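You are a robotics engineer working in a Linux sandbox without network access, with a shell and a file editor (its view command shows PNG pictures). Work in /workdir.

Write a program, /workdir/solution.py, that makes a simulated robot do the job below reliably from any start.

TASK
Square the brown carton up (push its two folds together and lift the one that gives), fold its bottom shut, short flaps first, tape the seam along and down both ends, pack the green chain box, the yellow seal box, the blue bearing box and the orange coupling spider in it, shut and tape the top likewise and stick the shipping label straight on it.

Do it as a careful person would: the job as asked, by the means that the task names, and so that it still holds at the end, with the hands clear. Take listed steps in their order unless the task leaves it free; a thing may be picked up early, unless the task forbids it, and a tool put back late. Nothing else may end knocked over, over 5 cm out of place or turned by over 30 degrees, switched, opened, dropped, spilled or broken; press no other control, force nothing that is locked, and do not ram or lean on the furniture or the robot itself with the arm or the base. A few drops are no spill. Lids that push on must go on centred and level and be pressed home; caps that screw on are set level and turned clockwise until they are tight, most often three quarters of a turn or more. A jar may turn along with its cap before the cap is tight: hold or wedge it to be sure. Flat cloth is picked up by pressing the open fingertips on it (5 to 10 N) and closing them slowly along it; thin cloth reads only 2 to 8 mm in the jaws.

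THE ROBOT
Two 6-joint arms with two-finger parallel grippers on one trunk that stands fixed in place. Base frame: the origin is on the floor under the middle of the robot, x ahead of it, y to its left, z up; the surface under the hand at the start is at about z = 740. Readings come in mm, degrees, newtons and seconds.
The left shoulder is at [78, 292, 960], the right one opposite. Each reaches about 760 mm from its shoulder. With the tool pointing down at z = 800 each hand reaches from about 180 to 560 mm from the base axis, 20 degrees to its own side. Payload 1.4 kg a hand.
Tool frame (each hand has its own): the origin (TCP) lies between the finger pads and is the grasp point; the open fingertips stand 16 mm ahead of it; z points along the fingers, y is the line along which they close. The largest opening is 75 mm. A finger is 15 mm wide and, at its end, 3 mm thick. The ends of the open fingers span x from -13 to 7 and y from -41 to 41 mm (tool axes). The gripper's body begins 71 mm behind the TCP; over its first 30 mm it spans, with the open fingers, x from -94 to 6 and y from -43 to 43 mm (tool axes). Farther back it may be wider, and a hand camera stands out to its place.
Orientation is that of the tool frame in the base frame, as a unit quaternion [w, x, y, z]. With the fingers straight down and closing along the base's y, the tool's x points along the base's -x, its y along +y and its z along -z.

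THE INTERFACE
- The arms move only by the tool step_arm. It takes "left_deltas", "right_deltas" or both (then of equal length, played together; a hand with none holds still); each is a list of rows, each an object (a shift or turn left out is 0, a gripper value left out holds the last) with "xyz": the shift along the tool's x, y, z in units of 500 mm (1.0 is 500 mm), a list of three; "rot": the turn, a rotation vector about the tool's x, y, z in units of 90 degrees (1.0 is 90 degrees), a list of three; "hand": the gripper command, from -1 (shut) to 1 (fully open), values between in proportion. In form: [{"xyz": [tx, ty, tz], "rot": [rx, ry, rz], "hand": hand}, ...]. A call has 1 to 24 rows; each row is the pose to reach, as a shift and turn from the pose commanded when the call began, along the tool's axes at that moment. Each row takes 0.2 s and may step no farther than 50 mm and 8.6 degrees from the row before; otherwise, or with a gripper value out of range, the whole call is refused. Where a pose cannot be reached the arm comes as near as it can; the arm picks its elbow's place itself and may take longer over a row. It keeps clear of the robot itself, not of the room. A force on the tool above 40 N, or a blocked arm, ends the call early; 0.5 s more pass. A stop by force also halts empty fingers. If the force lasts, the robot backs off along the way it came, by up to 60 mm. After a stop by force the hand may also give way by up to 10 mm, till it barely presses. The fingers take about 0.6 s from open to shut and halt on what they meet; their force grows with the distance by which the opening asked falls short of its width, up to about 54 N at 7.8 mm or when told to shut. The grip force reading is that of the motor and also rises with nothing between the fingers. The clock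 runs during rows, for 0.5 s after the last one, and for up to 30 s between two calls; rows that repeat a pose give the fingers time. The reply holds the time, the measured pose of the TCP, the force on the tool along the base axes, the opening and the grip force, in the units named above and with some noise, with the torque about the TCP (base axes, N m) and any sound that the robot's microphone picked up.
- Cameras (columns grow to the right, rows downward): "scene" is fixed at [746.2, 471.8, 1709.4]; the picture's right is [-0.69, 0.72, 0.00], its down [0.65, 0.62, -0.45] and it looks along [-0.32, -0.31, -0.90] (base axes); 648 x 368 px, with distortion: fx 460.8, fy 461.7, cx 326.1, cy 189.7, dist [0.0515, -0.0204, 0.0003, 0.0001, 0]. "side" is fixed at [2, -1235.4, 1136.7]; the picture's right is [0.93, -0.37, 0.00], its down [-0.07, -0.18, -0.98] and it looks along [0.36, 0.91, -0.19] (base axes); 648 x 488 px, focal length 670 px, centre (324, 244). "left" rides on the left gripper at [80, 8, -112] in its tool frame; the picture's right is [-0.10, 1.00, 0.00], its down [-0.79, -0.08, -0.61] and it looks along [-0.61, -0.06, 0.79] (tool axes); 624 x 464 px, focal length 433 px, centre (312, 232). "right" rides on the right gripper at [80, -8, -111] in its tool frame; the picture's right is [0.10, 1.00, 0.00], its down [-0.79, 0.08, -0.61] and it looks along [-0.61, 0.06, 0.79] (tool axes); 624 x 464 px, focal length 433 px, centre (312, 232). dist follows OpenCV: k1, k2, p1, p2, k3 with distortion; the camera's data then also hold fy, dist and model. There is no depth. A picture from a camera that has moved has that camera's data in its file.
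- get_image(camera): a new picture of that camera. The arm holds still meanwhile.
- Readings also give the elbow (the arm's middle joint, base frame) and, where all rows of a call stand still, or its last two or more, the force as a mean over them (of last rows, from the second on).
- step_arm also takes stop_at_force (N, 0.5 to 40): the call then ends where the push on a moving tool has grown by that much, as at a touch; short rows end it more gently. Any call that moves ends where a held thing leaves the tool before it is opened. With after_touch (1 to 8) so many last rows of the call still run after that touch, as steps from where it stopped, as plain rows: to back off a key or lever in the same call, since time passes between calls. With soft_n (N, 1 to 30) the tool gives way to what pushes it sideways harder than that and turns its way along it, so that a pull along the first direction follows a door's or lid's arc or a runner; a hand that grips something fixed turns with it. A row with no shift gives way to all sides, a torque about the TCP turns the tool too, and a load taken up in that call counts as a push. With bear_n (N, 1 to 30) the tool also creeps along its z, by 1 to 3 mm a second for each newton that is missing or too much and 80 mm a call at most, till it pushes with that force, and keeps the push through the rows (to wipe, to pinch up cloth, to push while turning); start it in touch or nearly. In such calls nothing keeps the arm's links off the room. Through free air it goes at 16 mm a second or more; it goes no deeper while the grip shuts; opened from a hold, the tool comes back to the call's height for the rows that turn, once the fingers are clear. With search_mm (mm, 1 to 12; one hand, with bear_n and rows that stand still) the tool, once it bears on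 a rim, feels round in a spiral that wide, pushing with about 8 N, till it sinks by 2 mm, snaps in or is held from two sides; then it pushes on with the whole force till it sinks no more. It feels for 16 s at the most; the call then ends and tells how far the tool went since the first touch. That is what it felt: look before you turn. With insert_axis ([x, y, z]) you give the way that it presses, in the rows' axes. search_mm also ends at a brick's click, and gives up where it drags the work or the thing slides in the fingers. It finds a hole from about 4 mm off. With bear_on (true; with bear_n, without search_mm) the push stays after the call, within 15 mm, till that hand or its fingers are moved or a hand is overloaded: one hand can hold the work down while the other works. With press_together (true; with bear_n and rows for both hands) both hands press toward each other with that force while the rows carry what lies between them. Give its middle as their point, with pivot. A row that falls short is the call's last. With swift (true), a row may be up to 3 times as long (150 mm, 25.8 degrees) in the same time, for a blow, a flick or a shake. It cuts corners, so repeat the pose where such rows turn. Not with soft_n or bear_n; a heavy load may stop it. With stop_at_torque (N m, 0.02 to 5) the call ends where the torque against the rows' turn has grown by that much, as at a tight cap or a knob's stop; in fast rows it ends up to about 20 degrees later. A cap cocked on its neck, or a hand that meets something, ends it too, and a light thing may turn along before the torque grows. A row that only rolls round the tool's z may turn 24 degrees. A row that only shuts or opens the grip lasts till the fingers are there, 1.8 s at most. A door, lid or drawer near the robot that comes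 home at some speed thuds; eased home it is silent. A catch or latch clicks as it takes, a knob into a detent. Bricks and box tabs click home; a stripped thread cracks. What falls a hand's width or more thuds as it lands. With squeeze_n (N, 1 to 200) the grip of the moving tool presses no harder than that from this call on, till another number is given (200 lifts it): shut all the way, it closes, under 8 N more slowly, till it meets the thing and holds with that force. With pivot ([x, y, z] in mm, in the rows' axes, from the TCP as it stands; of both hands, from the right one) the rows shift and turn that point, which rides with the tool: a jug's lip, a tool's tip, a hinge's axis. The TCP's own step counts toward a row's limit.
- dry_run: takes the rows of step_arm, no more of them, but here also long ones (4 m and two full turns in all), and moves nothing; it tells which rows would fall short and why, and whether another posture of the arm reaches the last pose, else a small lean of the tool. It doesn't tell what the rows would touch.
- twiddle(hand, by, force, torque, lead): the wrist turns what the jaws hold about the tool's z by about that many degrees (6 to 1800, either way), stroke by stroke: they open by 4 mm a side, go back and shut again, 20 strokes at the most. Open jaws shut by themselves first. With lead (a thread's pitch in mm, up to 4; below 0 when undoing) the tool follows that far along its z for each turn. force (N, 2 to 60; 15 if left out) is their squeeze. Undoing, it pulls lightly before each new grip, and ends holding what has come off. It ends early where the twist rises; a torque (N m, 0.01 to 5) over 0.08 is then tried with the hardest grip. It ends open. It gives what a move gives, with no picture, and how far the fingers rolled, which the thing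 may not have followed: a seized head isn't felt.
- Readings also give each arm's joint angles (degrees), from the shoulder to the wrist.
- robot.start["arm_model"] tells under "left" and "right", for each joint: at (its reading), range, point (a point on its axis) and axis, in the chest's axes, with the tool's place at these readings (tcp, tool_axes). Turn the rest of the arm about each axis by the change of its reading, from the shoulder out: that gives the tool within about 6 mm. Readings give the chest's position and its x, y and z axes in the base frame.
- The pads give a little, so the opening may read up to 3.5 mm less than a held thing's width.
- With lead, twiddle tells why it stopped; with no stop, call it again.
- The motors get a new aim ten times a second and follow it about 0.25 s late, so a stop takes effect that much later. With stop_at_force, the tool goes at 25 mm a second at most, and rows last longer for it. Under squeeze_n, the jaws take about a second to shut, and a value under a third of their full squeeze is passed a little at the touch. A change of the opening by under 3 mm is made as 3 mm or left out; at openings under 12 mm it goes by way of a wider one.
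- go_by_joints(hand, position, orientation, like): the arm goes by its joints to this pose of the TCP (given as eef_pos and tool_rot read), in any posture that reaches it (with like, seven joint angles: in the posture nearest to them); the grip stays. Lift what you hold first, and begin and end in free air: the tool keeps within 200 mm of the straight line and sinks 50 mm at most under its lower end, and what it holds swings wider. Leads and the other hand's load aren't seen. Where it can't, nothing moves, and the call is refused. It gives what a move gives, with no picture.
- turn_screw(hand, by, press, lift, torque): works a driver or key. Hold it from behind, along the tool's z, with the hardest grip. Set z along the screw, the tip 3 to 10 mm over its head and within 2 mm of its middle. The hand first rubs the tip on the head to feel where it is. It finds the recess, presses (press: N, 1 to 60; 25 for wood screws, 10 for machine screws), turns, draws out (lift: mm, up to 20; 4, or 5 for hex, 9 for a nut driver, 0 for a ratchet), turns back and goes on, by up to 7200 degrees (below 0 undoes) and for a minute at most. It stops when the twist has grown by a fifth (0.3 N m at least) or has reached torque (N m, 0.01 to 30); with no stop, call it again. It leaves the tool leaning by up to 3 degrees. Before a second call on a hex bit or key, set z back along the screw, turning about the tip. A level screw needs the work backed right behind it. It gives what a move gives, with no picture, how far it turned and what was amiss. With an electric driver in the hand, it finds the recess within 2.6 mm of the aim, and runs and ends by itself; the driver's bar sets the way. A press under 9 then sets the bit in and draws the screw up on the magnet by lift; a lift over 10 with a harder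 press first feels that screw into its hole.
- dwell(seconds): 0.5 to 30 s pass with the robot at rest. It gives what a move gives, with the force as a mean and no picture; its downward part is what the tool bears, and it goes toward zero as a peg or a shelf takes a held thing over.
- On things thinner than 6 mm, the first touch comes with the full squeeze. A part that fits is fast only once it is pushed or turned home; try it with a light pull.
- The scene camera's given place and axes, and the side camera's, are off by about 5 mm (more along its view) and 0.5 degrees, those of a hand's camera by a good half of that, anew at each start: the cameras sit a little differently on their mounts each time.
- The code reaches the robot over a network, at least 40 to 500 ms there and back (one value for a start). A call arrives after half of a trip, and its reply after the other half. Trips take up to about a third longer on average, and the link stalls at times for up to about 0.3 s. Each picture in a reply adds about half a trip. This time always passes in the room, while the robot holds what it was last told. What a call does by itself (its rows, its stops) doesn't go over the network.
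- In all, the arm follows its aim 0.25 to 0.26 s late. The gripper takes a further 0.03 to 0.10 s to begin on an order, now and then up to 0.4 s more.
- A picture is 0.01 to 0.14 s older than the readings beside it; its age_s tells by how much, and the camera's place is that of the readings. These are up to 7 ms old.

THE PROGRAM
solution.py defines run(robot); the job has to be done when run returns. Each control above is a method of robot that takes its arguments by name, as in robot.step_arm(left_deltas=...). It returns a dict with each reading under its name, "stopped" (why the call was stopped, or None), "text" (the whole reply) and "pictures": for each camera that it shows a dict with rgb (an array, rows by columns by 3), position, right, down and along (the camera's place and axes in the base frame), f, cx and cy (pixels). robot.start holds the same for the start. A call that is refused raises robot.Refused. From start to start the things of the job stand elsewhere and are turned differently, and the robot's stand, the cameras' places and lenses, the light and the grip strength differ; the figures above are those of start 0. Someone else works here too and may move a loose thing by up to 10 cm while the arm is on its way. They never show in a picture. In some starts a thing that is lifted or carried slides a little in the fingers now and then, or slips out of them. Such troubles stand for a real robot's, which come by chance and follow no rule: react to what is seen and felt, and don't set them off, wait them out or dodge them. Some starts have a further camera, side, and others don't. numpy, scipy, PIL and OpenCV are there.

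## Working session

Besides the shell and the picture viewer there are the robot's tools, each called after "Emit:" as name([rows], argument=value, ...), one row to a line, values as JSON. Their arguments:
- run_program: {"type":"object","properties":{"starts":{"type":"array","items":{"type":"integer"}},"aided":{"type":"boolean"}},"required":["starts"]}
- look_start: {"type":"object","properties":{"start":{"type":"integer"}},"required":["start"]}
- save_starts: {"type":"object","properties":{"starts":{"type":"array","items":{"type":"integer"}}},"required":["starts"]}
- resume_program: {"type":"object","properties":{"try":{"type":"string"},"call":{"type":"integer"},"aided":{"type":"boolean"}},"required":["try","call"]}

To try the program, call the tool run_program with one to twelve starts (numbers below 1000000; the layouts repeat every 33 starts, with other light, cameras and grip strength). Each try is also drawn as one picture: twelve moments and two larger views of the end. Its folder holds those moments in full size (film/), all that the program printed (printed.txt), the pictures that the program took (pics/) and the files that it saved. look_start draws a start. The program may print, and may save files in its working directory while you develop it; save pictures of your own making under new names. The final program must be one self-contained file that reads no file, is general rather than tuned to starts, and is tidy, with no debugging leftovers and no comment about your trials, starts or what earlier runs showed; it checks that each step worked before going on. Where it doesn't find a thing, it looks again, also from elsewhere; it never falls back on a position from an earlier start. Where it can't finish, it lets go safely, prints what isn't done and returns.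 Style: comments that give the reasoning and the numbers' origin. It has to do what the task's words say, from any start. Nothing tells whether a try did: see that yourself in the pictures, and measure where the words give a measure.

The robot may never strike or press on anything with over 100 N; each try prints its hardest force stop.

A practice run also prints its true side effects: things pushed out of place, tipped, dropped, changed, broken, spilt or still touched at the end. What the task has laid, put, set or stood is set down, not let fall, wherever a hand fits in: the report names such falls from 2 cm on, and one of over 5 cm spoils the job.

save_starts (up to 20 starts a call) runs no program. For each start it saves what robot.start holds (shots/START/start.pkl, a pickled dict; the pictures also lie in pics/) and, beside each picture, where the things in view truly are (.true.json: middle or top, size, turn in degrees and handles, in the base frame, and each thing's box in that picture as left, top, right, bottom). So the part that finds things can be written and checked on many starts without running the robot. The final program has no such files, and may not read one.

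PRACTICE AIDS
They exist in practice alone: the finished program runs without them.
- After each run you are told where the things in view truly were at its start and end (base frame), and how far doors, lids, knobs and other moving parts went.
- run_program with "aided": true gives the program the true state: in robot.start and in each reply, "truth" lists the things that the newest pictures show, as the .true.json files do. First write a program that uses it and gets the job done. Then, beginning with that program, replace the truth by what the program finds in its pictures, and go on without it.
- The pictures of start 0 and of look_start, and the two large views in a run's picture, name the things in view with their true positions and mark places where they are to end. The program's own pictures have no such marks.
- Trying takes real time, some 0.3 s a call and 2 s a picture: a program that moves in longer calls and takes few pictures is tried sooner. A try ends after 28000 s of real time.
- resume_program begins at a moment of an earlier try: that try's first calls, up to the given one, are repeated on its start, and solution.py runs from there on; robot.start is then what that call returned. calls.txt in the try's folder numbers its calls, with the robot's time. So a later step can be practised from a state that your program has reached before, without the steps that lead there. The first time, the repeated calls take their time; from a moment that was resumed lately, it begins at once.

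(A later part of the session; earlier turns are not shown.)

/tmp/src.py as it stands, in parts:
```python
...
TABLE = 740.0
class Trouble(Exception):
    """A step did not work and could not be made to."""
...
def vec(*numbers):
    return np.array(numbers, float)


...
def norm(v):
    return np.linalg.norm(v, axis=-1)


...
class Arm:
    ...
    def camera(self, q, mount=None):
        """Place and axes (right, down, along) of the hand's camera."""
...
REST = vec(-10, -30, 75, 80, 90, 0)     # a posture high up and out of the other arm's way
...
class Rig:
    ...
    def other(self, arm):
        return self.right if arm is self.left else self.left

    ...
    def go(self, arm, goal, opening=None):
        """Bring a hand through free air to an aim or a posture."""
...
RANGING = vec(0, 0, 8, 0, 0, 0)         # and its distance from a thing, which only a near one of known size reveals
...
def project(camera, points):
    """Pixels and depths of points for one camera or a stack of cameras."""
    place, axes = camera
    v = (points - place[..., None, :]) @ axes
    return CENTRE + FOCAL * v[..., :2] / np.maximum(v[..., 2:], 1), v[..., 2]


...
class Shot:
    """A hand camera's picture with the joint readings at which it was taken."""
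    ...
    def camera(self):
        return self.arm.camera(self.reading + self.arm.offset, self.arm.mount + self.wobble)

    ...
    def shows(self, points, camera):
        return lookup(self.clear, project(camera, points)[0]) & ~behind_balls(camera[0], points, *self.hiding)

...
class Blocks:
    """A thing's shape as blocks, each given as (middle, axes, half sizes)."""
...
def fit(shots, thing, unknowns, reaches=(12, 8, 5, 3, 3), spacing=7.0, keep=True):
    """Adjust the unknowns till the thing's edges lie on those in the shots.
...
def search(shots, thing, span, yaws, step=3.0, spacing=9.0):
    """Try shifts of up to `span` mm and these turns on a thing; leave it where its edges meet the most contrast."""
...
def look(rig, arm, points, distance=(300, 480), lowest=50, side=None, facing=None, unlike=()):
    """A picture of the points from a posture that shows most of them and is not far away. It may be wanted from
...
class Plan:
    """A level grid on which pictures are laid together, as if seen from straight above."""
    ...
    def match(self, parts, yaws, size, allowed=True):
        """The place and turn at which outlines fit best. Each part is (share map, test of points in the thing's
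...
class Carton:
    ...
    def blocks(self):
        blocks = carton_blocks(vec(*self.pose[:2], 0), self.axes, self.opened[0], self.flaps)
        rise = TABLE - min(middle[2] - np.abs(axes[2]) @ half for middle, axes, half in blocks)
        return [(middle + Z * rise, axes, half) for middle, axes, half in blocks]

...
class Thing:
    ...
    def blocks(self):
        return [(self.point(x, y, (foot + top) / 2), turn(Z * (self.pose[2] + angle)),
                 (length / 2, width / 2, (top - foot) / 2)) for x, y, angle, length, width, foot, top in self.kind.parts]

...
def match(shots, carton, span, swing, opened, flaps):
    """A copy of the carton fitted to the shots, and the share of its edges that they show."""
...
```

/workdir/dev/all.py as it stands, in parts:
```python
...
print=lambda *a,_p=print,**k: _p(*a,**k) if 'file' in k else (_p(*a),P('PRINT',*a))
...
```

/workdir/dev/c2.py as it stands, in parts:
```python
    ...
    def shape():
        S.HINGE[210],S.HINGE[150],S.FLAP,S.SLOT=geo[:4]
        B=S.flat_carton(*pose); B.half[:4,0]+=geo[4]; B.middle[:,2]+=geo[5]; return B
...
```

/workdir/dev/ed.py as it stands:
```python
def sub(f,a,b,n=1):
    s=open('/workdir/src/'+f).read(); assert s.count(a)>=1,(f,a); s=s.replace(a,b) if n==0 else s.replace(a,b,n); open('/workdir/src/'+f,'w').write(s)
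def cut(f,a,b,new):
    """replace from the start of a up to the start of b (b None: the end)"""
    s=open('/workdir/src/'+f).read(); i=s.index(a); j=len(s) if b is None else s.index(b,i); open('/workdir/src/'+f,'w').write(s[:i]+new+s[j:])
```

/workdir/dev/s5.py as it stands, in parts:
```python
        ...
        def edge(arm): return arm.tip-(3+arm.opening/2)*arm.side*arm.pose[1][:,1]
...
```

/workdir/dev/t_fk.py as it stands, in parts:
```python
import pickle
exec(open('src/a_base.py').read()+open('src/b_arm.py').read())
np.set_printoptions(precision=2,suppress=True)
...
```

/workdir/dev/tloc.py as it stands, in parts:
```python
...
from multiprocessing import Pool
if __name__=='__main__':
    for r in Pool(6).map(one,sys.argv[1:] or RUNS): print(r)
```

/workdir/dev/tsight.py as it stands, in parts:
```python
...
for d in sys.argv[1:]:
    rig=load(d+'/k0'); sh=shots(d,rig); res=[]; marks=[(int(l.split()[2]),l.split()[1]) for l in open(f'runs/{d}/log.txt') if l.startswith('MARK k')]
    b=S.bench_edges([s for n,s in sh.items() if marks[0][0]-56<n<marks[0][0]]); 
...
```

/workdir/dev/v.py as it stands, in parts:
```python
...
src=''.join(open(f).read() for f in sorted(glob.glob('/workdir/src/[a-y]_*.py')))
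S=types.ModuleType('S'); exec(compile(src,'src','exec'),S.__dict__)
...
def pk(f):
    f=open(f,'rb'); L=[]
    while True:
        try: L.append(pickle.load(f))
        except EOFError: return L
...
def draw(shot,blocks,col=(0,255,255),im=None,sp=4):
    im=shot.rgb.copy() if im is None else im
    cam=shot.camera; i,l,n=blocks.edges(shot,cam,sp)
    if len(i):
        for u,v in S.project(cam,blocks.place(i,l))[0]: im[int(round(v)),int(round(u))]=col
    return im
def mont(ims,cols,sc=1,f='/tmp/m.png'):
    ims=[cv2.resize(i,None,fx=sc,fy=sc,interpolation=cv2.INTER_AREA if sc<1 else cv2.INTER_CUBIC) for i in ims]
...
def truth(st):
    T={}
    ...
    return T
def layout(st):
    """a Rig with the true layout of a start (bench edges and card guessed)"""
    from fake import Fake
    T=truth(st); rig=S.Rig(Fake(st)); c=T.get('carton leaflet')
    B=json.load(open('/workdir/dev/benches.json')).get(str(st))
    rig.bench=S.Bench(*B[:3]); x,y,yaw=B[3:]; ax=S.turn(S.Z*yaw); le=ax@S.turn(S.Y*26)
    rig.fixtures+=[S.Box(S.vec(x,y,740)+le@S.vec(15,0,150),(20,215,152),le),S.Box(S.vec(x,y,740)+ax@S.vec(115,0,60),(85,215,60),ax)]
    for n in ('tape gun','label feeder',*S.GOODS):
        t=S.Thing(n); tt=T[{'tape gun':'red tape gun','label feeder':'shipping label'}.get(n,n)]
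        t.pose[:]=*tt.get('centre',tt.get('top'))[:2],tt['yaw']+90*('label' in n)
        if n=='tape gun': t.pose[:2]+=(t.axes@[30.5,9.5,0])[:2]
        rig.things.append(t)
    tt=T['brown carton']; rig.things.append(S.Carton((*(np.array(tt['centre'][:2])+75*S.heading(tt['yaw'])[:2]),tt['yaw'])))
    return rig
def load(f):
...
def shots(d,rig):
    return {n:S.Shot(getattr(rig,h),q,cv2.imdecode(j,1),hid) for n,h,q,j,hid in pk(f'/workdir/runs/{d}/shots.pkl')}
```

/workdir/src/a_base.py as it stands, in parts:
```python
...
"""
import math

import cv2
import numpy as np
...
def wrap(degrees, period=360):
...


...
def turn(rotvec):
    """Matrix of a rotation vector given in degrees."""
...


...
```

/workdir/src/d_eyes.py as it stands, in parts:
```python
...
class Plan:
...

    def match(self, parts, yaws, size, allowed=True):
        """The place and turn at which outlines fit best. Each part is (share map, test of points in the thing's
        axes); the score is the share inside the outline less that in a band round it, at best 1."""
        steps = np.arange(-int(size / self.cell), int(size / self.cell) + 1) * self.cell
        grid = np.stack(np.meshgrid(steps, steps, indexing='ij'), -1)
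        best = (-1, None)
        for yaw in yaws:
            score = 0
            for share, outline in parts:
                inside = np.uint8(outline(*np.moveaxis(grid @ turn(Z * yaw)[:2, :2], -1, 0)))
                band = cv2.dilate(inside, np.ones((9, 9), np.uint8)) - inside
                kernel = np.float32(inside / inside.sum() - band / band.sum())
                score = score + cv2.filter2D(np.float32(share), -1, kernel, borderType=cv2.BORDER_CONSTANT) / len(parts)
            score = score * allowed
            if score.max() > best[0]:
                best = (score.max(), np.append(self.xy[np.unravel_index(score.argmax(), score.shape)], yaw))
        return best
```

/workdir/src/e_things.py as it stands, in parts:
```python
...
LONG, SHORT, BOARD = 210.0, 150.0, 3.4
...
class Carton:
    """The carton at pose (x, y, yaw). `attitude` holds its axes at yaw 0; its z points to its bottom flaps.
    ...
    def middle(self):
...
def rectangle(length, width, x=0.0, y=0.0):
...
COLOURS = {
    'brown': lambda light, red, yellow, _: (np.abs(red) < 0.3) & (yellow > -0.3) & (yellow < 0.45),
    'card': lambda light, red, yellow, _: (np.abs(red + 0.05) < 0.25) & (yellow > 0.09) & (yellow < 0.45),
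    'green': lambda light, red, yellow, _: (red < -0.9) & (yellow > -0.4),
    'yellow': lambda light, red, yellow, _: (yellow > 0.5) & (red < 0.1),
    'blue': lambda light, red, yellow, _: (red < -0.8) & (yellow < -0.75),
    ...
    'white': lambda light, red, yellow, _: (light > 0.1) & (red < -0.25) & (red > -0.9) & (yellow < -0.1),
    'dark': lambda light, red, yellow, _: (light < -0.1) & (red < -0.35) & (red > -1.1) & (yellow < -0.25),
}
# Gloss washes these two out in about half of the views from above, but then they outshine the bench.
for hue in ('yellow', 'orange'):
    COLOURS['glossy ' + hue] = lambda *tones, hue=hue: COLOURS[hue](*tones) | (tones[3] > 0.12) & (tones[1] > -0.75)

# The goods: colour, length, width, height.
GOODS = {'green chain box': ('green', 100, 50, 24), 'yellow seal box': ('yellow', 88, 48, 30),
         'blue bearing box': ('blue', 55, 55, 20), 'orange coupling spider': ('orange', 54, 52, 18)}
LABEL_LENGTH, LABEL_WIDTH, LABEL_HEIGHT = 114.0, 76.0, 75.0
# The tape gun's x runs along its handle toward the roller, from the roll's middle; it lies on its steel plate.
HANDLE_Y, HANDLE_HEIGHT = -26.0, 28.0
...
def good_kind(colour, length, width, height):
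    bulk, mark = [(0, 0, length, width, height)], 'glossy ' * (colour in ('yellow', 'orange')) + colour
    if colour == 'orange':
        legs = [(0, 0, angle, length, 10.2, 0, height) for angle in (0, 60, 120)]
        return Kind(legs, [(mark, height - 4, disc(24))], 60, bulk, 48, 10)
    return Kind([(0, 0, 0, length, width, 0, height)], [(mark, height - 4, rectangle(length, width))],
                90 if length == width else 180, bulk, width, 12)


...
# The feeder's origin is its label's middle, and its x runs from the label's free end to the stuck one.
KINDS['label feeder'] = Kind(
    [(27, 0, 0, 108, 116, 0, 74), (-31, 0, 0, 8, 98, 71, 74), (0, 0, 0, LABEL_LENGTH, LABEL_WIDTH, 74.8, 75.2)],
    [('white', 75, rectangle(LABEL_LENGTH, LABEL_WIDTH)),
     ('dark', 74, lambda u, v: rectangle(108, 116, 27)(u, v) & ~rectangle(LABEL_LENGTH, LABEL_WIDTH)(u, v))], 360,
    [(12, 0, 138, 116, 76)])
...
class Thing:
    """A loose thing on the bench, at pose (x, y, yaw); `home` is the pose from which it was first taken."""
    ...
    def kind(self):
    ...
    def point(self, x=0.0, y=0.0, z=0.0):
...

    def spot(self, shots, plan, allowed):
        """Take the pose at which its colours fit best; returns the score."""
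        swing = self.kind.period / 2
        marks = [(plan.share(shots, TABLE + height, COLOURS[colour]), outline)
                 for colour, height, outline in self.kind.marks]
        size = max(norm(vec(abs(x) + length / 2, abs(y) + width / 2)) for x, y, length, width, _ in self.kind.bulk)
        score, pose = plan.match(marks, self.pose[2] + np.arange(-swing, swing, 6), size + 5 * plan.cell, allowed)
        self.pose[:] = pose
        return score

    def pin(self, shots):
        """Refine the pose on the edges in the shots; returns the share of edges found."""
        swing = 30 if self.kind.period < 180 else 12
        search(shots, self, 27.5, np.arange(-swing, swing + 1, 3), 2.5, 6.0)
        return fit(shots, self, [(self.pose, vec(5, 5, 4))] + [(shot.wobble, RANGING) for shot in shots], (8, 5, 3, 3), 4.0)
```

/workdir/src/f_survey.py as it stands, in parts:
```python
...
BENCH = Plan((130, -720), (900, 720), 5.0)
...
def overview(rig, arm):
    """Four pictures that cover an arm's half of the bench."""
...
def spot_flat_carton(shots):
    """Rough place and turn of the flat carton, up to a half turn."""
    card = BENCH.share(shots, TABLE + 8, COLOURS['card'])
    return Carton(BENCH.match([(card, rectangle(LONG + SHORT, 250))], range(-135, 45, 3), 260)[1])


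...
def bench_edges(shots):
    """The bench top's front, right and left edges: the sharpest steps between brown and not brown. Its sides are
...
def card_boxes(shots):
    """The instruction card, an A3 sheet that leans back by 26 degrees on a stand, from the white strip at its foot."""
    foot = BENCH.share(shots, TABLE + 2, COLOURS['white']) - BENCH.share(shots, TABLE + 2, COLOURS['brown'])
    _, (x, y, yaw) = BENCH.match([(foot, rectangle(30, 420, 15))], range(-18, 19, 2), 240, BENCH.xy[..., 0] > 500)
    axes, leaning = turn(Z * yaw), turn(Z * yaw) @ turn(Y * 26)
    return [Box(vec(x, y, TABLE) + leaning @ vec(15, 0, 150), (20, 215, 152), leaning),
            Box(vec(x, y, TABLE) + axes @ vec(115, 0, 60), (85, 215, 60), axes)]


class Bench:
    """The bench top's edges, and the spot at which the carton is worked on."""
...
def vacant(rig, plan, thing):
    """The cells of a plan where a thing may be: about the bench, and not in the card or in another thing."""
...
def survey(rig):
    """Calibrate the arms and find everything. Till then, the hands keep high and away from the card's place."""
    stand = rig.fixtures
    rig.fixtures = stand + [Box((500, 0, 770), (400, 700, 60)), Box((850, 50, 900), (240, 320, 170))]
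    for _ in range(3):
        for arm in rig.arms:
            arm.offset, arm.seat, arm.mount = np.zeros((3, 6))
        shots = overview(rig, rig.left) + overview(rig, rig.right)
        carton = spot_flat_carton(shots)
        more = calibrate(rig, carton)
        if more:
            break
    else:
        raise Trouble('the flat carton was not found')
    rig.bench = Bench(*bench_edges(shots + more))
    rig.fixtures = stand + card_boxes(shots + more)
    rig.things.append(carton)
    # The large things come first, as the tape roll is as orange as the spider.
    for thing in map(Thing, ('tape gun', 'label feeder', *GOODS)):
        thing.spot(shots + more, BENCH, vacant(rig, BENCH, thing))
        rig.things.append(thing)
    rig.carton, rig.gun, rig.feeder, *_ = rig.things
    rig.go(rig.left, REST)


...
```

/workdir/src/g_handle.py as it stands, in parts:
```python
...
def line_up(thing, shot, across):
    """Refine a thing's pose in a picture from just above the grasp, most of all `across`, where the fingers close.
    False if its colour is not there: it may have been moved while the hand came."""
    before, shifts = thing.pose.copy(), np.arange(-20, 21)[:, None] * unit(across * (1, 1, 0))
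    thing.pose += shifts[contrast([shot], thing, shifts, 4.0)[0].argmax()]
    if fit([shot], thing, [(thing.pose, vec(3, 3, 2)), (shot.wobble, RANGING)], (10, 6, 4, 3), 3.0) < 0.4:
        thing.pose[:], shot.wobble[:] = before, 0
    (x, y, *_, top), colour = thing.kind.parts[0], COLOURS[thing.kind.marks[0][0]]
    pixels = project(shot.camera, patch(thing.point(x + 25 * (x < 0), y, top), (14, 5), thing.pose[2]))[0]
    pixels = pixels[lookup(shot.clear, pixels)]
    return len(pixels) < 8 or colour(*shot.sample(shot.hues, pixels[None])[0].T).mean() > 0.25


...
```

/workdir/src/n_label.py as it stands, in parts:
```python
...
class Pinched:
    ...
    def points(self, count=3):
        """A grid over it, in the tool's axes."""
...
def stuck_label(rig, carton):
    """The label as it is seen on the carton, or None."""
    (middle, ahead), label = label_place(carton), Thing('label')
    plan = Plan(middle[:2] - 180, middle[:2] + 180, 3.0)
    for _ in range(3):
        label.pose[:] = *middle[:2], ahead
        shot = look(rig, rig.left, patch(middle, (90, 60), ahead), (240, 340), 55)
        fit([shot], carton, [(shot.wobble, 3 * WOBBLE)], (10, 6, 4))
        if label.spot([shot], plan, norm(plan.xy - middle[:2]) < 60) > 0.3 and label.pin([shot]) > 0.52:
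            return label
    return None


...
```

```bash
cd /workdir && cat > /tmp/e.py <<'E'
import sys; sys.path.insert(0,'dev')
from ed import *
cut('e_things.py',"# Gloss washes these two out","# The goods: colour",'''

def glossy(colour):
    """Gloss washes yellow and orange out in about half of the views from above, but then they outshine the bench."""
    return lambda *tones: COLOURS[colour](*tones) | (tones[3] > 0.12) & (tones[1] > -0.75) & (colour in GLOSSY)


''')
sub('e_things.py',"""(yellow < -0.25),
}
""","""(yellow < -0.25),
}
GLOSSY = ('yellow', 'orange')
""")
sub('e_things.py',"bulk, mark = [(0, 0, length, width, height)], 'glossy ' * (colour in ('yellow', 'orange')) + colour","bulk = [(0, 0, length, width, height)]")
sub('e_things.py',"[(mark, height - 4,","[(colour, height - 4,",0)
cut('e_things.py',"    def spot(self, shots","    def pin(self",'''    def suggest(self, shots, plan, allowed):
        """Poses at which its colours fit well, each with its score. Glare misleads, so what rests on it counts half."""
        yaws = self.pose[2] + np.arange(-self.kind.period / 2, self.kind.period / 2, 6)
        size = max(norm(vec(abs(x) + length / 2, abs(y) + width / 2)) for x, y, length, width, _ in self.kind.bulk)
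        for weight, test in ((1, COLOURS.get), (0.5, glossy))[:1 + (self.kind.marks[0][0] in GLOSSY)]:
            marks = [(plan.share(shots, TABLE + height, test(colour)), outline) for colour, height, outline in self.kind.marks]
            untried = allowed
            for _ in range(3):
                score, pose = plan.match(marks, yaws, size + 5 * plan.cell, untried)
                untried = untried & (norm(plan.xy - pose[:2]) > 35)
                if score > 0.06:
                    yield weight * score, pose

''')
cut('e_things.py',"    def pin(self",None,'''    def pin(self, shot, pose):
        """Refine a pose on the edges in a shot; returns the share of edges found, and the new pose."""
        self.pose[:], swing, wobble = pose, 30 if self.kind.period < 180 else 12, shot.wobble.copy()
        search([shot], self, 27.5, np.arange(-swing, swing + 1, 3), 2.5, 6.0)
        share = fit([shot], self, [(self.pose, vec(5, 5, 4)), (shot.wobble, RANGING)], (8, 5, 3, 3), 4.0)
        shot.wobble[:] = wobble
        return share, self.pose.copy()

    def locate(self, shots, plan, allowed):
        """Find it in the shots: its colours suggest places, and its edges decide. Chance alone puts up to half of
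        them on some edge. If it is not found, it keeps its pose."""
        before, best = self.pose.copy(), (0.68, None)
        for score, self.pose[:] in list(self.suggest(shots, plan, allowed)):
            pose, views = self.pose.copy(), [shot for shot in shots if shot.shows(self.points(), shot.camera).mean() > 0.6]
            pins = [self.pin(shot, pose) for shot in sorted(views, key=lambda shot: norm(shot.camera[0] - self.point()))[:3]]
            worth = 0.3 * score + sum(share for share, _ in pins) / max(len(pins), 1)
            if worth > best[0]:
                best = worth, max(pins, key=lambda pin: pin[0])[1]
        self.pose[:] = before if best[1] is None else best[1]
        return best[1] is not None
''')
cut('f_survey.py',"    # The large things come first",None,'''    rig.carton, rig.gun, rig.feeder, *_ = things = [carton, *map(Thing, ('tape gun', 'label feeder', *GOODS))]
    # The large things come first, as the tape roll is as orange as the spider.
    for thing in things[1:]:
        if not thing.locate(shots + more, BENCH, vacant(rig, BENCH, thing)):
            seek(rig, rig.left, thing)
        rig.things.append(thing)
    rig.go(rig.left, REST)


def sight(rig, thing, shot):
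    """Find a thing in one picture, within 150 mm of where it was."""
    plan = Plan(thing.pose[:2] - 300, thing.pose[:2] + 300, 3.0)
    return thing.locate([shot], plan, (norm(plan.xy - thing.pose[:2]) < 150) & vacant(rig, plan, thing))


def seek(rig, arm, thing):
    """Look for a thing all over the bench, with more and more pictures."""
    shots = []
    for hand in (arm, rig.other(arm)) * 2:
        shots += overview(rig, hand)
        if thing.locate(shots, BENCH, vacant(rig, BENCH, thing)):
            return
    raise Trouble(f'the {thing.name} was not found')


def find(rig, arm, thing):
    """Look for a thing where it was, from farther and from elsewhere each time, and then all over the bench."""
    shots = []
    for distance in ((240, 340), (300, 400), (400, 520)):
        try:
            shots.append(look(rig, arm, thing.points(), distance, 45 if shots else 60, unlike=shots))
        except Trouble:
            continue
        if sight(rig, thing, shots[-1]):
            return
    seek(rig, arm, thing)
''')
sub('g_handle.py',"COLOURS[thing.kind.marks[0][0]]","glossy(thing.kind.marks[0][0])")
sub('n_label.py',"label.spot([shot], plan, norm(plan.xy - middle[:2]) < 60) > 0.3 and label.pin([shot]) > 0.52","label.locate([shot], plan, norm(plan.xy - middle[:2]) < 60)")
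E
cp -r src /tmp/src_071 && python3 /tmp/e.py && cat > dev/tsurvey.py <<'E'
# replays the survey's spotting on logged runs
import sys; sys.path.insert(0,'dev')
from v import *
def survey_shots(d):
    rig=load(d+'/k0'); n0=[int(l.split()[2]) for l in open(f'runs/{d}/log.txt') if l.startswith('MARK k0')][0]
    sh=[S.Shot(getattr(rig,h),q,cv2.imdecode(j,1),hid) for n,h,q,j,hid in pk(f'runs/{d}/shots.pkl') if n<n0][-24:]
    rig.carton=[t for t in rig.things if t.name=='carton'][0]; rig.bench=S.Bench(*S.bench_edges(sh))
    return rig,sh,truth(int(d.split('start')[1])%33)
RUNS=[os.path.basename(os.path.dirname(f)) for f in sorted(glob.glob('runs/0[6-9]*/k0.pkl'))]
def err(t,T):
    tt=T.get({'tape gun':'red tape gun','label feeder':'shipping label'}.get(t.name,t.name))
    if not tt: return -1
    p=t.point(-30.5,-9.5) if t.name=='tape gun' else t.point()
    return S.norm(p[:2]-tt.get('centre',tt.get('top'))[:2])
W=[]
def hook():
    import inspect,textwrap
    s=src[src.index('    def locate('):src.index('# ----',src.index('    def locate('))]
    s=textwrap.dedent(s).replace("        if worth > best[0]:","        W.append((worth,self.pose.copy()))\n        if worth > best[0]:")
    S.W=W; exec(s,S.__dict__); S.Thing.locate=S.locate
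hook()
def margin(t):
    a=max([w for w,p in W if S.norm(p[:2]-t.pose[:2])<25],default=0); b=max([w for w,p in W if S.norm(p[:2]-t.pose[:2])>=25],default=0); W.clear(); return '%.2f/%.2f'%(a,b)
def one(d):
    rig,sh,T=survey_shots(d); rig.things=[rig.carton]; out=[]
    for t in map(S.Thing,('tape gun','label feeder',*S.GOODS)):
        s=t.locate(sh,S.BENCH,S.vacant(rig,S.BENCH,t)); rig.things.append(t); e=err(t,T)
        out.append('%s %s e%d%s'%(t.name[0],margin(t),e,' !!%s'%t.pose[:2] if e>20 or not s else ''))
    return ' | '.join([d]+out)
if __name__=='__main__':
    from multiprocessing import Pool
    for r in Pool(2).map(one,sys.argv[1:] or RUNS): print(r)
E
time OMP_NUM_THREADS=1 python3 dev/tsurvey.py
```

```text
067_start1 | t 0.97/0.55 e-1 | l 0.92/0.70 e8 | g 1.08/0.00 e4 | y 1.18/0.41 e2 | b 1.14/0.75 e3 | o 0.96/0.73 e2
067_start12 | t 1.03/0.45 e12 | l 1.01/0.59 e20 !![ 439.8 -391.5] | g 1.22/0.00 e5 | y 1.08/0.33 e5 | b 1.12/0.94 e3 | o 0.89/0.43 e0
067_start20 | t 0.95/0.39 e-1 | l 0.76/0.55 e31 !![ 511.4 -434. ] | g 1.06/0.62 e3 | y 0.82/0.60 e2 | b 0.82/0.66 e1 | o 0.85/0.57 e0
067_start29 | t 0.90/0.63 e10 | l 0.94/0.59 e7 | g 1.06/0.00 e2 | y 0.96/0.60 e5 | b 1.00/0.68 e2 | o 0.85/0.54 e3
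067_start3 | t 0.94/0.51 e10 | l 0.95/0.73 e8 | g 1.16/0.76 e4 | y 1.05/0.31 e2 | b 1.12/0.90 e2 | o 0.99/0.49 e1
067_start6 | t 1.07/0.10 e-1 | l 0.88/0.74 e10 | g 1.19/0.72 e10 | y 1.15/0.66 e9 | b 1.15/0.59 e9 | o 0.91/0.58 e14
071_start0 | t 0.97/0.53 e-1 | l 1.00/0.62 e15 | g 1.00/0.65 e9 | y 1.02/0.52 e8 | b 1.18/0.61 e5 | o 0.93/0.45 e7
071_start1 | t 0.96/0.57 e-1 | l 0.95/0.38 e10 | g 1.09/0.58 e3 | y 1.16/0.46 e0 | b 1.09/0.71 e1 | o 0.97/0.68 e2
071_start10 | t 0.95/0.51 e-1 | l 1.01/0.72 e7 | g 1.07/0.61 e3 | y 1.05/0.35 e3 | b 0.97/0.66 e3 | o 0.90/0.59 e4
071_start12 | t 1.00/0.49 e14 | l 0.98/0.37 e13 | g 1.22/0.00 e4 | y 1.04/0.30 e6 | b 1.19/0.54 e3 | o 0.85/0.46 e2
071_start18 | t 0.94/0.59 e-1 | l 0.95/0.72 e6 | g 1.05/0.53 e2 | y 0.93/0.60 e1 | b 1.05/0.61 e5 | o 0.87/0.56 e6
071_start20 | t 0.95/0.37 e-1 | l 0.74/0.57 e30 !![ 510.5 -434.1] | g 1.10/0.47 e4 | y 0.76/0.57 e2 | b 0.92/0.65 e5 | o 0.84/0.61 e0
071_start24 | t 0.92/0.67 e4 | l 0.97/0.72 e15 | g 1.00/0.00 e7 | y 1.05/0.33 e7 | b 0.99/0.80 e9 | o 0.97/0.40 e9
real	1m15.962s
user	2m21.031s
sys	0m1.096s
```

```bash
cd /workdir && python3 - <<'E'
import sys; sys.path.insert(0,'dev')
from ed import *
sub('e_things.py',"best = worth, max(pins, key=lambda pin: pin[0])[1]","best = worth, np.median([pinned for _, pinned in pins] + [pose] * (len(pins) > 1), 0)")
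E
cat > dev/tsight.py <<'E'
# replays the sightings of logged runs with the present finder
import sys; sys.path.insert(0,'dev')
from tsurvey import *
import re,ast
def one(d):
    rig=load(d+'/k0'); sh=shots(d,rig); res=[]; marks=[(int(l.split()[2]),l.split()[1]) for l in open(f'runs/{d}/log.txt') if l.startswith('MARK k')]
    b=S.bench_edges([s for n,s in sh.items() if marks[0][0]-56<n<marks[0][0]]); 
    for l in open(f'runs/{d}/log.txt'):
        m=re.match(r'   sight (\d+) (......) (True|False) (\S+) \[(.*?)\] (.*)',l)
        if not m: continue
        n=int(m[1]); r=load(d+'/'+([k for c,k in marks if c<n] or ['k0'])[-1]); r.left,r.right=r.arms=rig.arms; r.bench=S.Bench(*b)
        t=[t for t in r.things if t.name.startswith(m[2].strip())]
        if not t: continue
        t=t[0]
        if m[2] in('tape g','label ') or not m[6].strip():
            if m[3]=='False': continue
            *T,yaw=map(float,m[5].split())
        else: T,yaw=ast.literal_eval(m[6])
        t.pose[:]=T[0]+10,T[1]-10,yaw+5
        r.things=[x for x in r.things if x is t or x.name=='carton']
        if not sh[n].shows(t.point(z=20)[None],sh[n].camera)[0]: continue
        ok=S.sight(r,t,sh[n]); e=S.norm(t.pose[:2]-T[:2]); res.append(m[2][0]+margin(t).replace('0.','.')+('!%d@%d'%(e,n) if ok and e>(25 if m[2][0] not in 'tl' else 4) else '')+('' if ok else 'F'+m[3][0]+str(n)))
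    return ' '.join([d]+res)
if __name__=='__main__':
    from multiprocessing import Pool
    for r in Pool(2).map(one,sys.argv[1:] or RUNS): print(r)
E
time OMP_NUM_THREADS=1 python3 dev/tsight.py; OMP_NUM_THREADS=1 python3 dev/tsurvey.py 071_start20 067_start12 067_start6 071_start24
```

```text
067_start1 t.87/.31 b1.27/.00 g1.23/.86 g1.21/.00 g1.23/.91 g1.25/.00 g1.23/.85 g1.25/.00 g1.23/.88 g1.25/.00 g1.23/.87 g1.26/.00 g1.22/.77
067_start12 t1.08/.00 t1.03/.33 t1.04/.32 t1.06/.33 t1.06/.34 t1.08/.00 t.98/.32 b1.27/.00 o1.13/.29 y1.14/.55 y1.19/.11 y1.26/.09 g1.26/.00
067_start20 t1.11/.00 o1.10/.46 o1.09/.56 o1.07/.52 o1.00/.32 g1.25/.00 b1.27/.00 b1.10/.00 b1.26/.00 b1.26/.00 b1.07/.00 b1.23/.00 b1.20/.00 b1.24/.00 b1.24/.00 b1.05/.00 b1.25/.00 b1.25/.00 b.92/.00 b1.23/.00 b1.26/.00 b1.24/.00 b1.09/.00 b1.24/.00 b1.14/.00 b1.26/.00 b1.24/.00 b.93/.00 b1.26/.00 b1.09/.00 b1.25/.00 b1.08/.00 b1.26/.00 b1.14/.00 b1.07/.00
067_start29 t1.04/.29 g1.25/.00 b1.21/.00 t.96/.34 t.87/.37 g1.26/.95 y1.23/.52 y1.27/.00 y1.28/.00 y1.22/.10 b1.25/.00 o.94/.22 o1.05/.12 o1.18/.06 o.00/.49FF804 o.00/.49FF806
067_start3 t1.13/.00 y1.23/.00 b1.25/.00 o1.09/.41 t1.06/.00 t1.12/.00 t1.13/.00 g1.26/.00 y1.26/.23 y1.28/.15 b1.26/.00 o1.16/.23 o.00/.45FF702 o.00/.48FT704 o.00/.36FF706 o.00/.52FF708 o.00/.48FF710 o.00/.38FF775 o.00/.38FF777 o.00/.45FF793 o.00/.53FT795
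067_start6 t1.11/.00 y1.28/.00 b1.25/.00 t.96/.00 t1.02/.00 g1.15/.48 g1.24/.00 g1.24/.00 g1.22/.48 g1.16/.65 g1.24/.00 y1.29/.09 b1.27/.00 o1.16/.09 o1.13/.08 o1.16/.07 o1.17/.10 o1.21/.23 t1.13/.00 l1.04/.67 l1.12/.76 l1.02/.75 t1.02/.34 t.94/.39 t1.11/.00
071_start0 t1.07/.00 b1.25/.00 g1.05/.00 t1.06/.35 g1.24/.95 g1.23/.00 g1.24/.00 y1.21/.00 y1.24/.00 b1.27/.00 b1.25/.00 o1.18/.27 t1.01/.00 l1.11/.75 l1.08/.77 l1.01/.60 t1.13/.31 t.99/.07 t1.04/.00
071_start1 t.90/.26 b1.25/.00 g1.26/.00 t1.06/.37 t1.08/.00 g1.23/.00 y1.28/.36 b1.27/.00 o1.02/.09 o1.20/.33 t1.09/.35 t1.07/.00 l1.05/.77 l1.06/.71 l1.12/.90 t1.08/.33 t.99/.00 t1.12/.00
071_start10 t1.01/.00 b1.25/.00 y1.25/.00 o1.13/.35 t1.08/.00 g1.19/.00 y1.28/.40 b1.25/.00 o1.10/.24 t1.07/.43 l1.07/.73 l1.01/.71 l1.12/.79 t1.11/.42 t1.01/.07 t1.04/.00
071_start12 t1.15/.00 o1.19/.46 b1.27/.00 g1.25/.00 t1.02/.10 g1.26/.00 y.78/.47 y.94/.49 y1.03/.59 y.97/.57 y1.16/.43 b1.28/.00 o1.16/.31 o1.13/.33 t1.01/.00 l1.03/.57 l.87/.79!55@764 l.78/.67!54@782 l.98/.70 l.82/.71 l.75/.65!40@849 l.58/.31FT870
071_start18 t.93/.00 b1.25/.00 t1.00/.00 g1.14/.00 g1.09/.57 g1.23/.00 g1.16/.59 g1.23/.00 g1.14/.58 g1.23/.00 g1.11/.60 g1.22/.62 g1.14/.81 g1.20/.47 g1.23/.42 g1.09/.87 g1.09/.00 y1.08/.35 b1.27/.00 o.86/.34 o1.07/.40 o1.21/.30 t1.00/.46 l1.14/.82 l.69/.05 l.88/.79!31@821 l.87/.81!54@833
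071_start20 t1.06/.00 g1.26/.00 b1.25/.00 t1.05/.00 t1.07/.42 g1.25/.00
071_start24 t1.11/.00 b1.21/.00 o.85/.48 o.93/.31 o.95/.59
071_start20 | t 0.95/0.37 e-1 | l 0.74/0.57 e30 !![ 510.5 -434.1] | g 1.10/0.47 e0 | y 0.76/0.57 e5 | b 0.92/0.65 e5 | o 0.84/0.59 e3
067_start12 | t 1.03/0.45 e12 | l 1.01/0.67 e13 | g 1.22/0.00 e3 | y 1.08/0.33 e2 | b 1.12/0.94 e0 | o 0.89/0.43 e3
067_start6 | t 1.07/0.10 e-1 | l 0.88/0.74 e10 | g 1.19/0.72 e10 | y 1.15/0.66 e9 | b 1.15/0.59 e9 | o 0.91/0.57 e14
071_start24 | t 0.92/0.67 e4 | l 0.97/0.72 e9 | g 1.00/0.00 e8 | y 1.05/0.33 e8 | b 0.99/0.80 e9 | o 0.97/0.40 e9
real	1m45.232s
user	3m22.416s
sys	0m3.786s
```

```bash
cd /workdir && cat > /tmp/t.py <<'E'
import sys; sys.path.insert(0,'dev')
from tsurvey import *
rig,sh,T=survey_shots('071_start20'); rig.things=[rig.carton]
t=S.Thing('label feeder'); print(T['shipping label'])
for s,p in t.suggest(sh,S.BENCH,S.vacant(rig,S.BENCH,t)): print(s,p)
t.locate(sh,S.BENCH,S.vacant(rig,S.BENCH,t)); print(t.pose,W)
v=sorted([x for x in sh if x.shows(t.points(),x.camera).mean()>0.6],key=lambda x:S.norm(x.camera[0]-t.point()))[:3]
ims=[]
for x in v:
    im=draw(x,S.Blocks(t.blocks())); u,w=S.project(x.camera,t.point(z=70)[None])[0][0].astype(int); ims.append(im[max(0,w-110):w+110,max(0,u-130):u+130])
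mont(ims,3,1.5)
E
python3 /tmp/t.py
```

```text
{'name': 'shipping label', 'centre': [481.0, -442.0, 815.0], 'size': [76.0, 114.0, 0.0], 'yaw': -112.0, 'tilt': 0, 'foot_top_z': [814.0, 816.0], 'box': [508, 346, 644, 376]}
0.4217041 [ 475. -450. -174.]
0.33994836 [ 510. -440. -114.]
0.30664682 [ 210. -615. -102.]
[ 510.5 -434.1 -112.2] [(np.float64(0.3366244259586557), array([ 503.1, -478.6, -165.8])), (np.float64(0.7440897714934851), array([ 510.5, -434.1, -112.2])), (np.float64(0.573197054683714), array([ 190.7, -642.3, -112.1]))]
```

View /tmp/m.png

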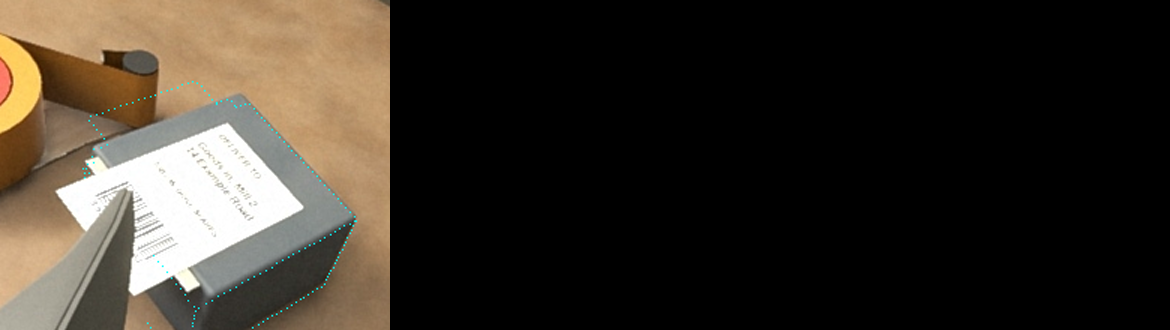

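```bash
cd /workdir && grep -n "\.match(" src/*.py && python3 - <<'E'
import sys; sys.path.insert(0,'dev')
from ed import *
cut('d_eyes.py',"    def match(self, parts",None,'''    def match(self, parts, yaws, size, allowed=True):
        """Yields the poses at which outlines fit best, each unlike those before it, with their scores. Each part is
        (share map, test of points in the thing's axes); a score is the share inside less that in a band round it."""
        steps = np.arange(-int(size / self.cell), int(size / self.cell) + 1) * self.cell
        grid, scores = np.stack(np.meshgrid(steps, steps, indexing='ij'), -1), np.zeros((len(yaws), *self.xy.shape[:2]))
        for score, yaw in zip(scores, yaws):
            for share, outline in parts:
                inside = np.uint8(outline(*np.moveaxis(grid @ turn(Z * yaw)[:2, :2], -1, 0)))
                band = cv2.dilate(inside, np.ones((9, 9), np.uint8)) - inside
                kernel = np.float32(inside / inside.sum() - band / band.sum()) / len(parts)
                score += cv2.filter2D(np.float32(share), -1, kernel, borderType=cv2.BORDER_CONSTANT) * allowed
        while True:
            k, *cell = np.unravel_index(scores.argmax(), scores.shape)
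            yield scores.max(), np.append(self.xy[tuple(cell)], yaws[k])
            alike = np.abs(wrap(yaws - yaws[k])) < (50 if np.ptp(yaws) > 180 else 180)
            scores[alike[:, None, None] & (norm(self.xy - self.xy[tuple(cell)]) < 35)] = 0
''')
cut('e_things.py',"            untried = allowed","    def pin(self",'''            for score, pose in islice(plan.match(marks, yaws, size + 5 * plan.cell, allowed), 4):
                if score > 0.06:
                    yield weight * score, pose

''')
sub('f_survey.py',"Carton(BENCH.match([(card, rectangle(LONG + SHORT, 250))], range(-135, 45, 3), 260)[1])","Carton(next(BENCH.match([(card, rectangle(LONG + SHORT, 250))], np.arange(-135, 45, 3), 260))[1])")
sub('f_survey.py',"BENCH.match([(foot, rectangle(30, 420, 15))], range(-18, 19, 2), 240, BENCH.xy[..., 0] > 500)","next(BENCH.match([(foot, rectangle(30, 420, 15))], np.arange(-18, 19, 2), 240, BENCH.xy[..., 0] > 500))")
sub('a_base.py',"import math\n","import math\nfrom itertools import islice\n")
sub('e_things.py',"'dark': lambda light, red, yellow, _: (light < -0.1)","'grey': lambda light, red, yellow, _: (light < 0.05)")
sub('e_things.py',"('dark', 74","('grey', 74")
E
grep -n "'dark'" src/*.py; head -30 src/a_base.py; time OMP_NUM_THREADS=1 python3 dev/tsurvey.py
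```

```text
src/e_things.py:193:                score, pose = plan.match(marks, yaws, size + 5 * plan.cell, untried)
src/f_survey.py:44:    return Carton(BENCH.match([(card, rectangle(LONG + SHORT, 250))], range(-135, 45, 3), 260)[1])
src/f_survey.py:97:    _, (x, y, yaw) = BENCH.match([(foot, rectangle(30, 420, 15))], range(-18, 19, 2), 240, BENCH.xy[..., 0] > 500)
"""Erect a flat carton, tape its bottom, pack it, tape its top and label it.

Lengths are in mm, angles in degrees, forces in N, all in the robot's base frame.
"""
import math
from itertools import islice

import cv2
import numpy as np
from scipy.optimize import least_squares
from scipy.spatial.transform import Rotation

X, Y, Z = np.eye(3)
TABLE = 740.0


class Trouble(Exception):
    """A step did not work and could not be made to."""


class Slipped(Trouble):
    """A held thing has left the fingers."""


# ------------------------------------------------------------------ geometry

def vec(*numbers):
    return np.array(numbers, float)


067_start1 | t 0.97/0.00 e-1 | l 1.00/0.70 e3 | g 1.08/0.48 e0 | y 1.18/0.57 e0 | b 1.14/0.75 e0 | o 0.96/0.73 e4
067_start12 | t 1.03/0.00 e12 | l 1.08/0.71 e13 | g 1.22/0.47 e3 | y 1.08/0.58 e2 | b 1.12/0.94 e0 | o 0.89/0.43 e3
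067_start20 | t 0.95/0.00 e-1 | l 1.01/0.80 e4 | g 1.06/0.49 e0 | y 0.82/0.60 e4 | b 0.82/0.66 e4 | o 0.85/0.65 e3
067_start29 | t 0.90/0.00 e10 | l 1.00/0.63 e11 | g 1.06/0.40 e4 | y 0.96/0.60 e9 | b 1.00/0.69 e4 | o 0.85/0.54 e11
067_start3 | t 0.94/0.00 e9 | l 0.99/0.76 e4 | g 1.16/0.56 e2 | y 1.05/0.52 e2 | b 1.12/0.90 e2 | o 0.99/0.74 e6
067_start6 | t 1.07/0.00 e-1 | l 0.92/0.69 e9 | g 1.19/0.72 e10 | y 1.15/0.66 e9 | b 1.15/0.59 e9 | o 0.91/0.57 e14
071_start0 | t 0.97/0.00 e-1 | l 1.01/0.67 e14 | g 1.00/0.65 e10 | y 1.02/0.52 e8 | b 1.18/0.62 e6 | o 0.93/0.53 e13
071_start1 | t 0.96/0.00 e-1 | l 1.03/0.71 e7 | g 1.09/0.54 e3 | y 1.16/0.46 e0 | b 1.09/0.73 e1 | o 0.97/0.68 e4
071_start10 | t 0.95/0.00 e-1 | l 1.04/0.83 e2 | g 1.07/0.61 e0 | y 1.05/0.40 e2 | b 0.97/0.66 e3 | o 0.90/0.58 e6
071_start12 | t 1.00/0.00 e14 | l 1.05/0.63 e13 | g 1.22/0.47 e3 | y 1.04/0.58 e0 | b 1.19/0.54 e3 | o 0.85/0.46 e2
071_start18 | t 0.94/0.00 e-1 | l 0.98/0.71 e6 | g 1.05/0.53 e4 | y 0.93/0.60 e2 | b 1.05/0.61 e4 | o 0.87/0.56 e5
071_start20 | t 0.95/0.00 e-1 | l 0.97/0.77 e3 | g 1.10/0.47 e0 | y 0.76/0.57 e5 | b 0.92/0.65 e5 | o 0.84/0.70 e3
071_start24 | t 0.92/0.00 e4 | l 0.99/0.76 e9 | g 1.00/0.45 e8 | y 1.05/0.57 e8 | b 0.99/0.80 e9 | o 0.97/0.52 e9
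real	1m18.197s
user	2m25.373s
sys	0m0.725s
```

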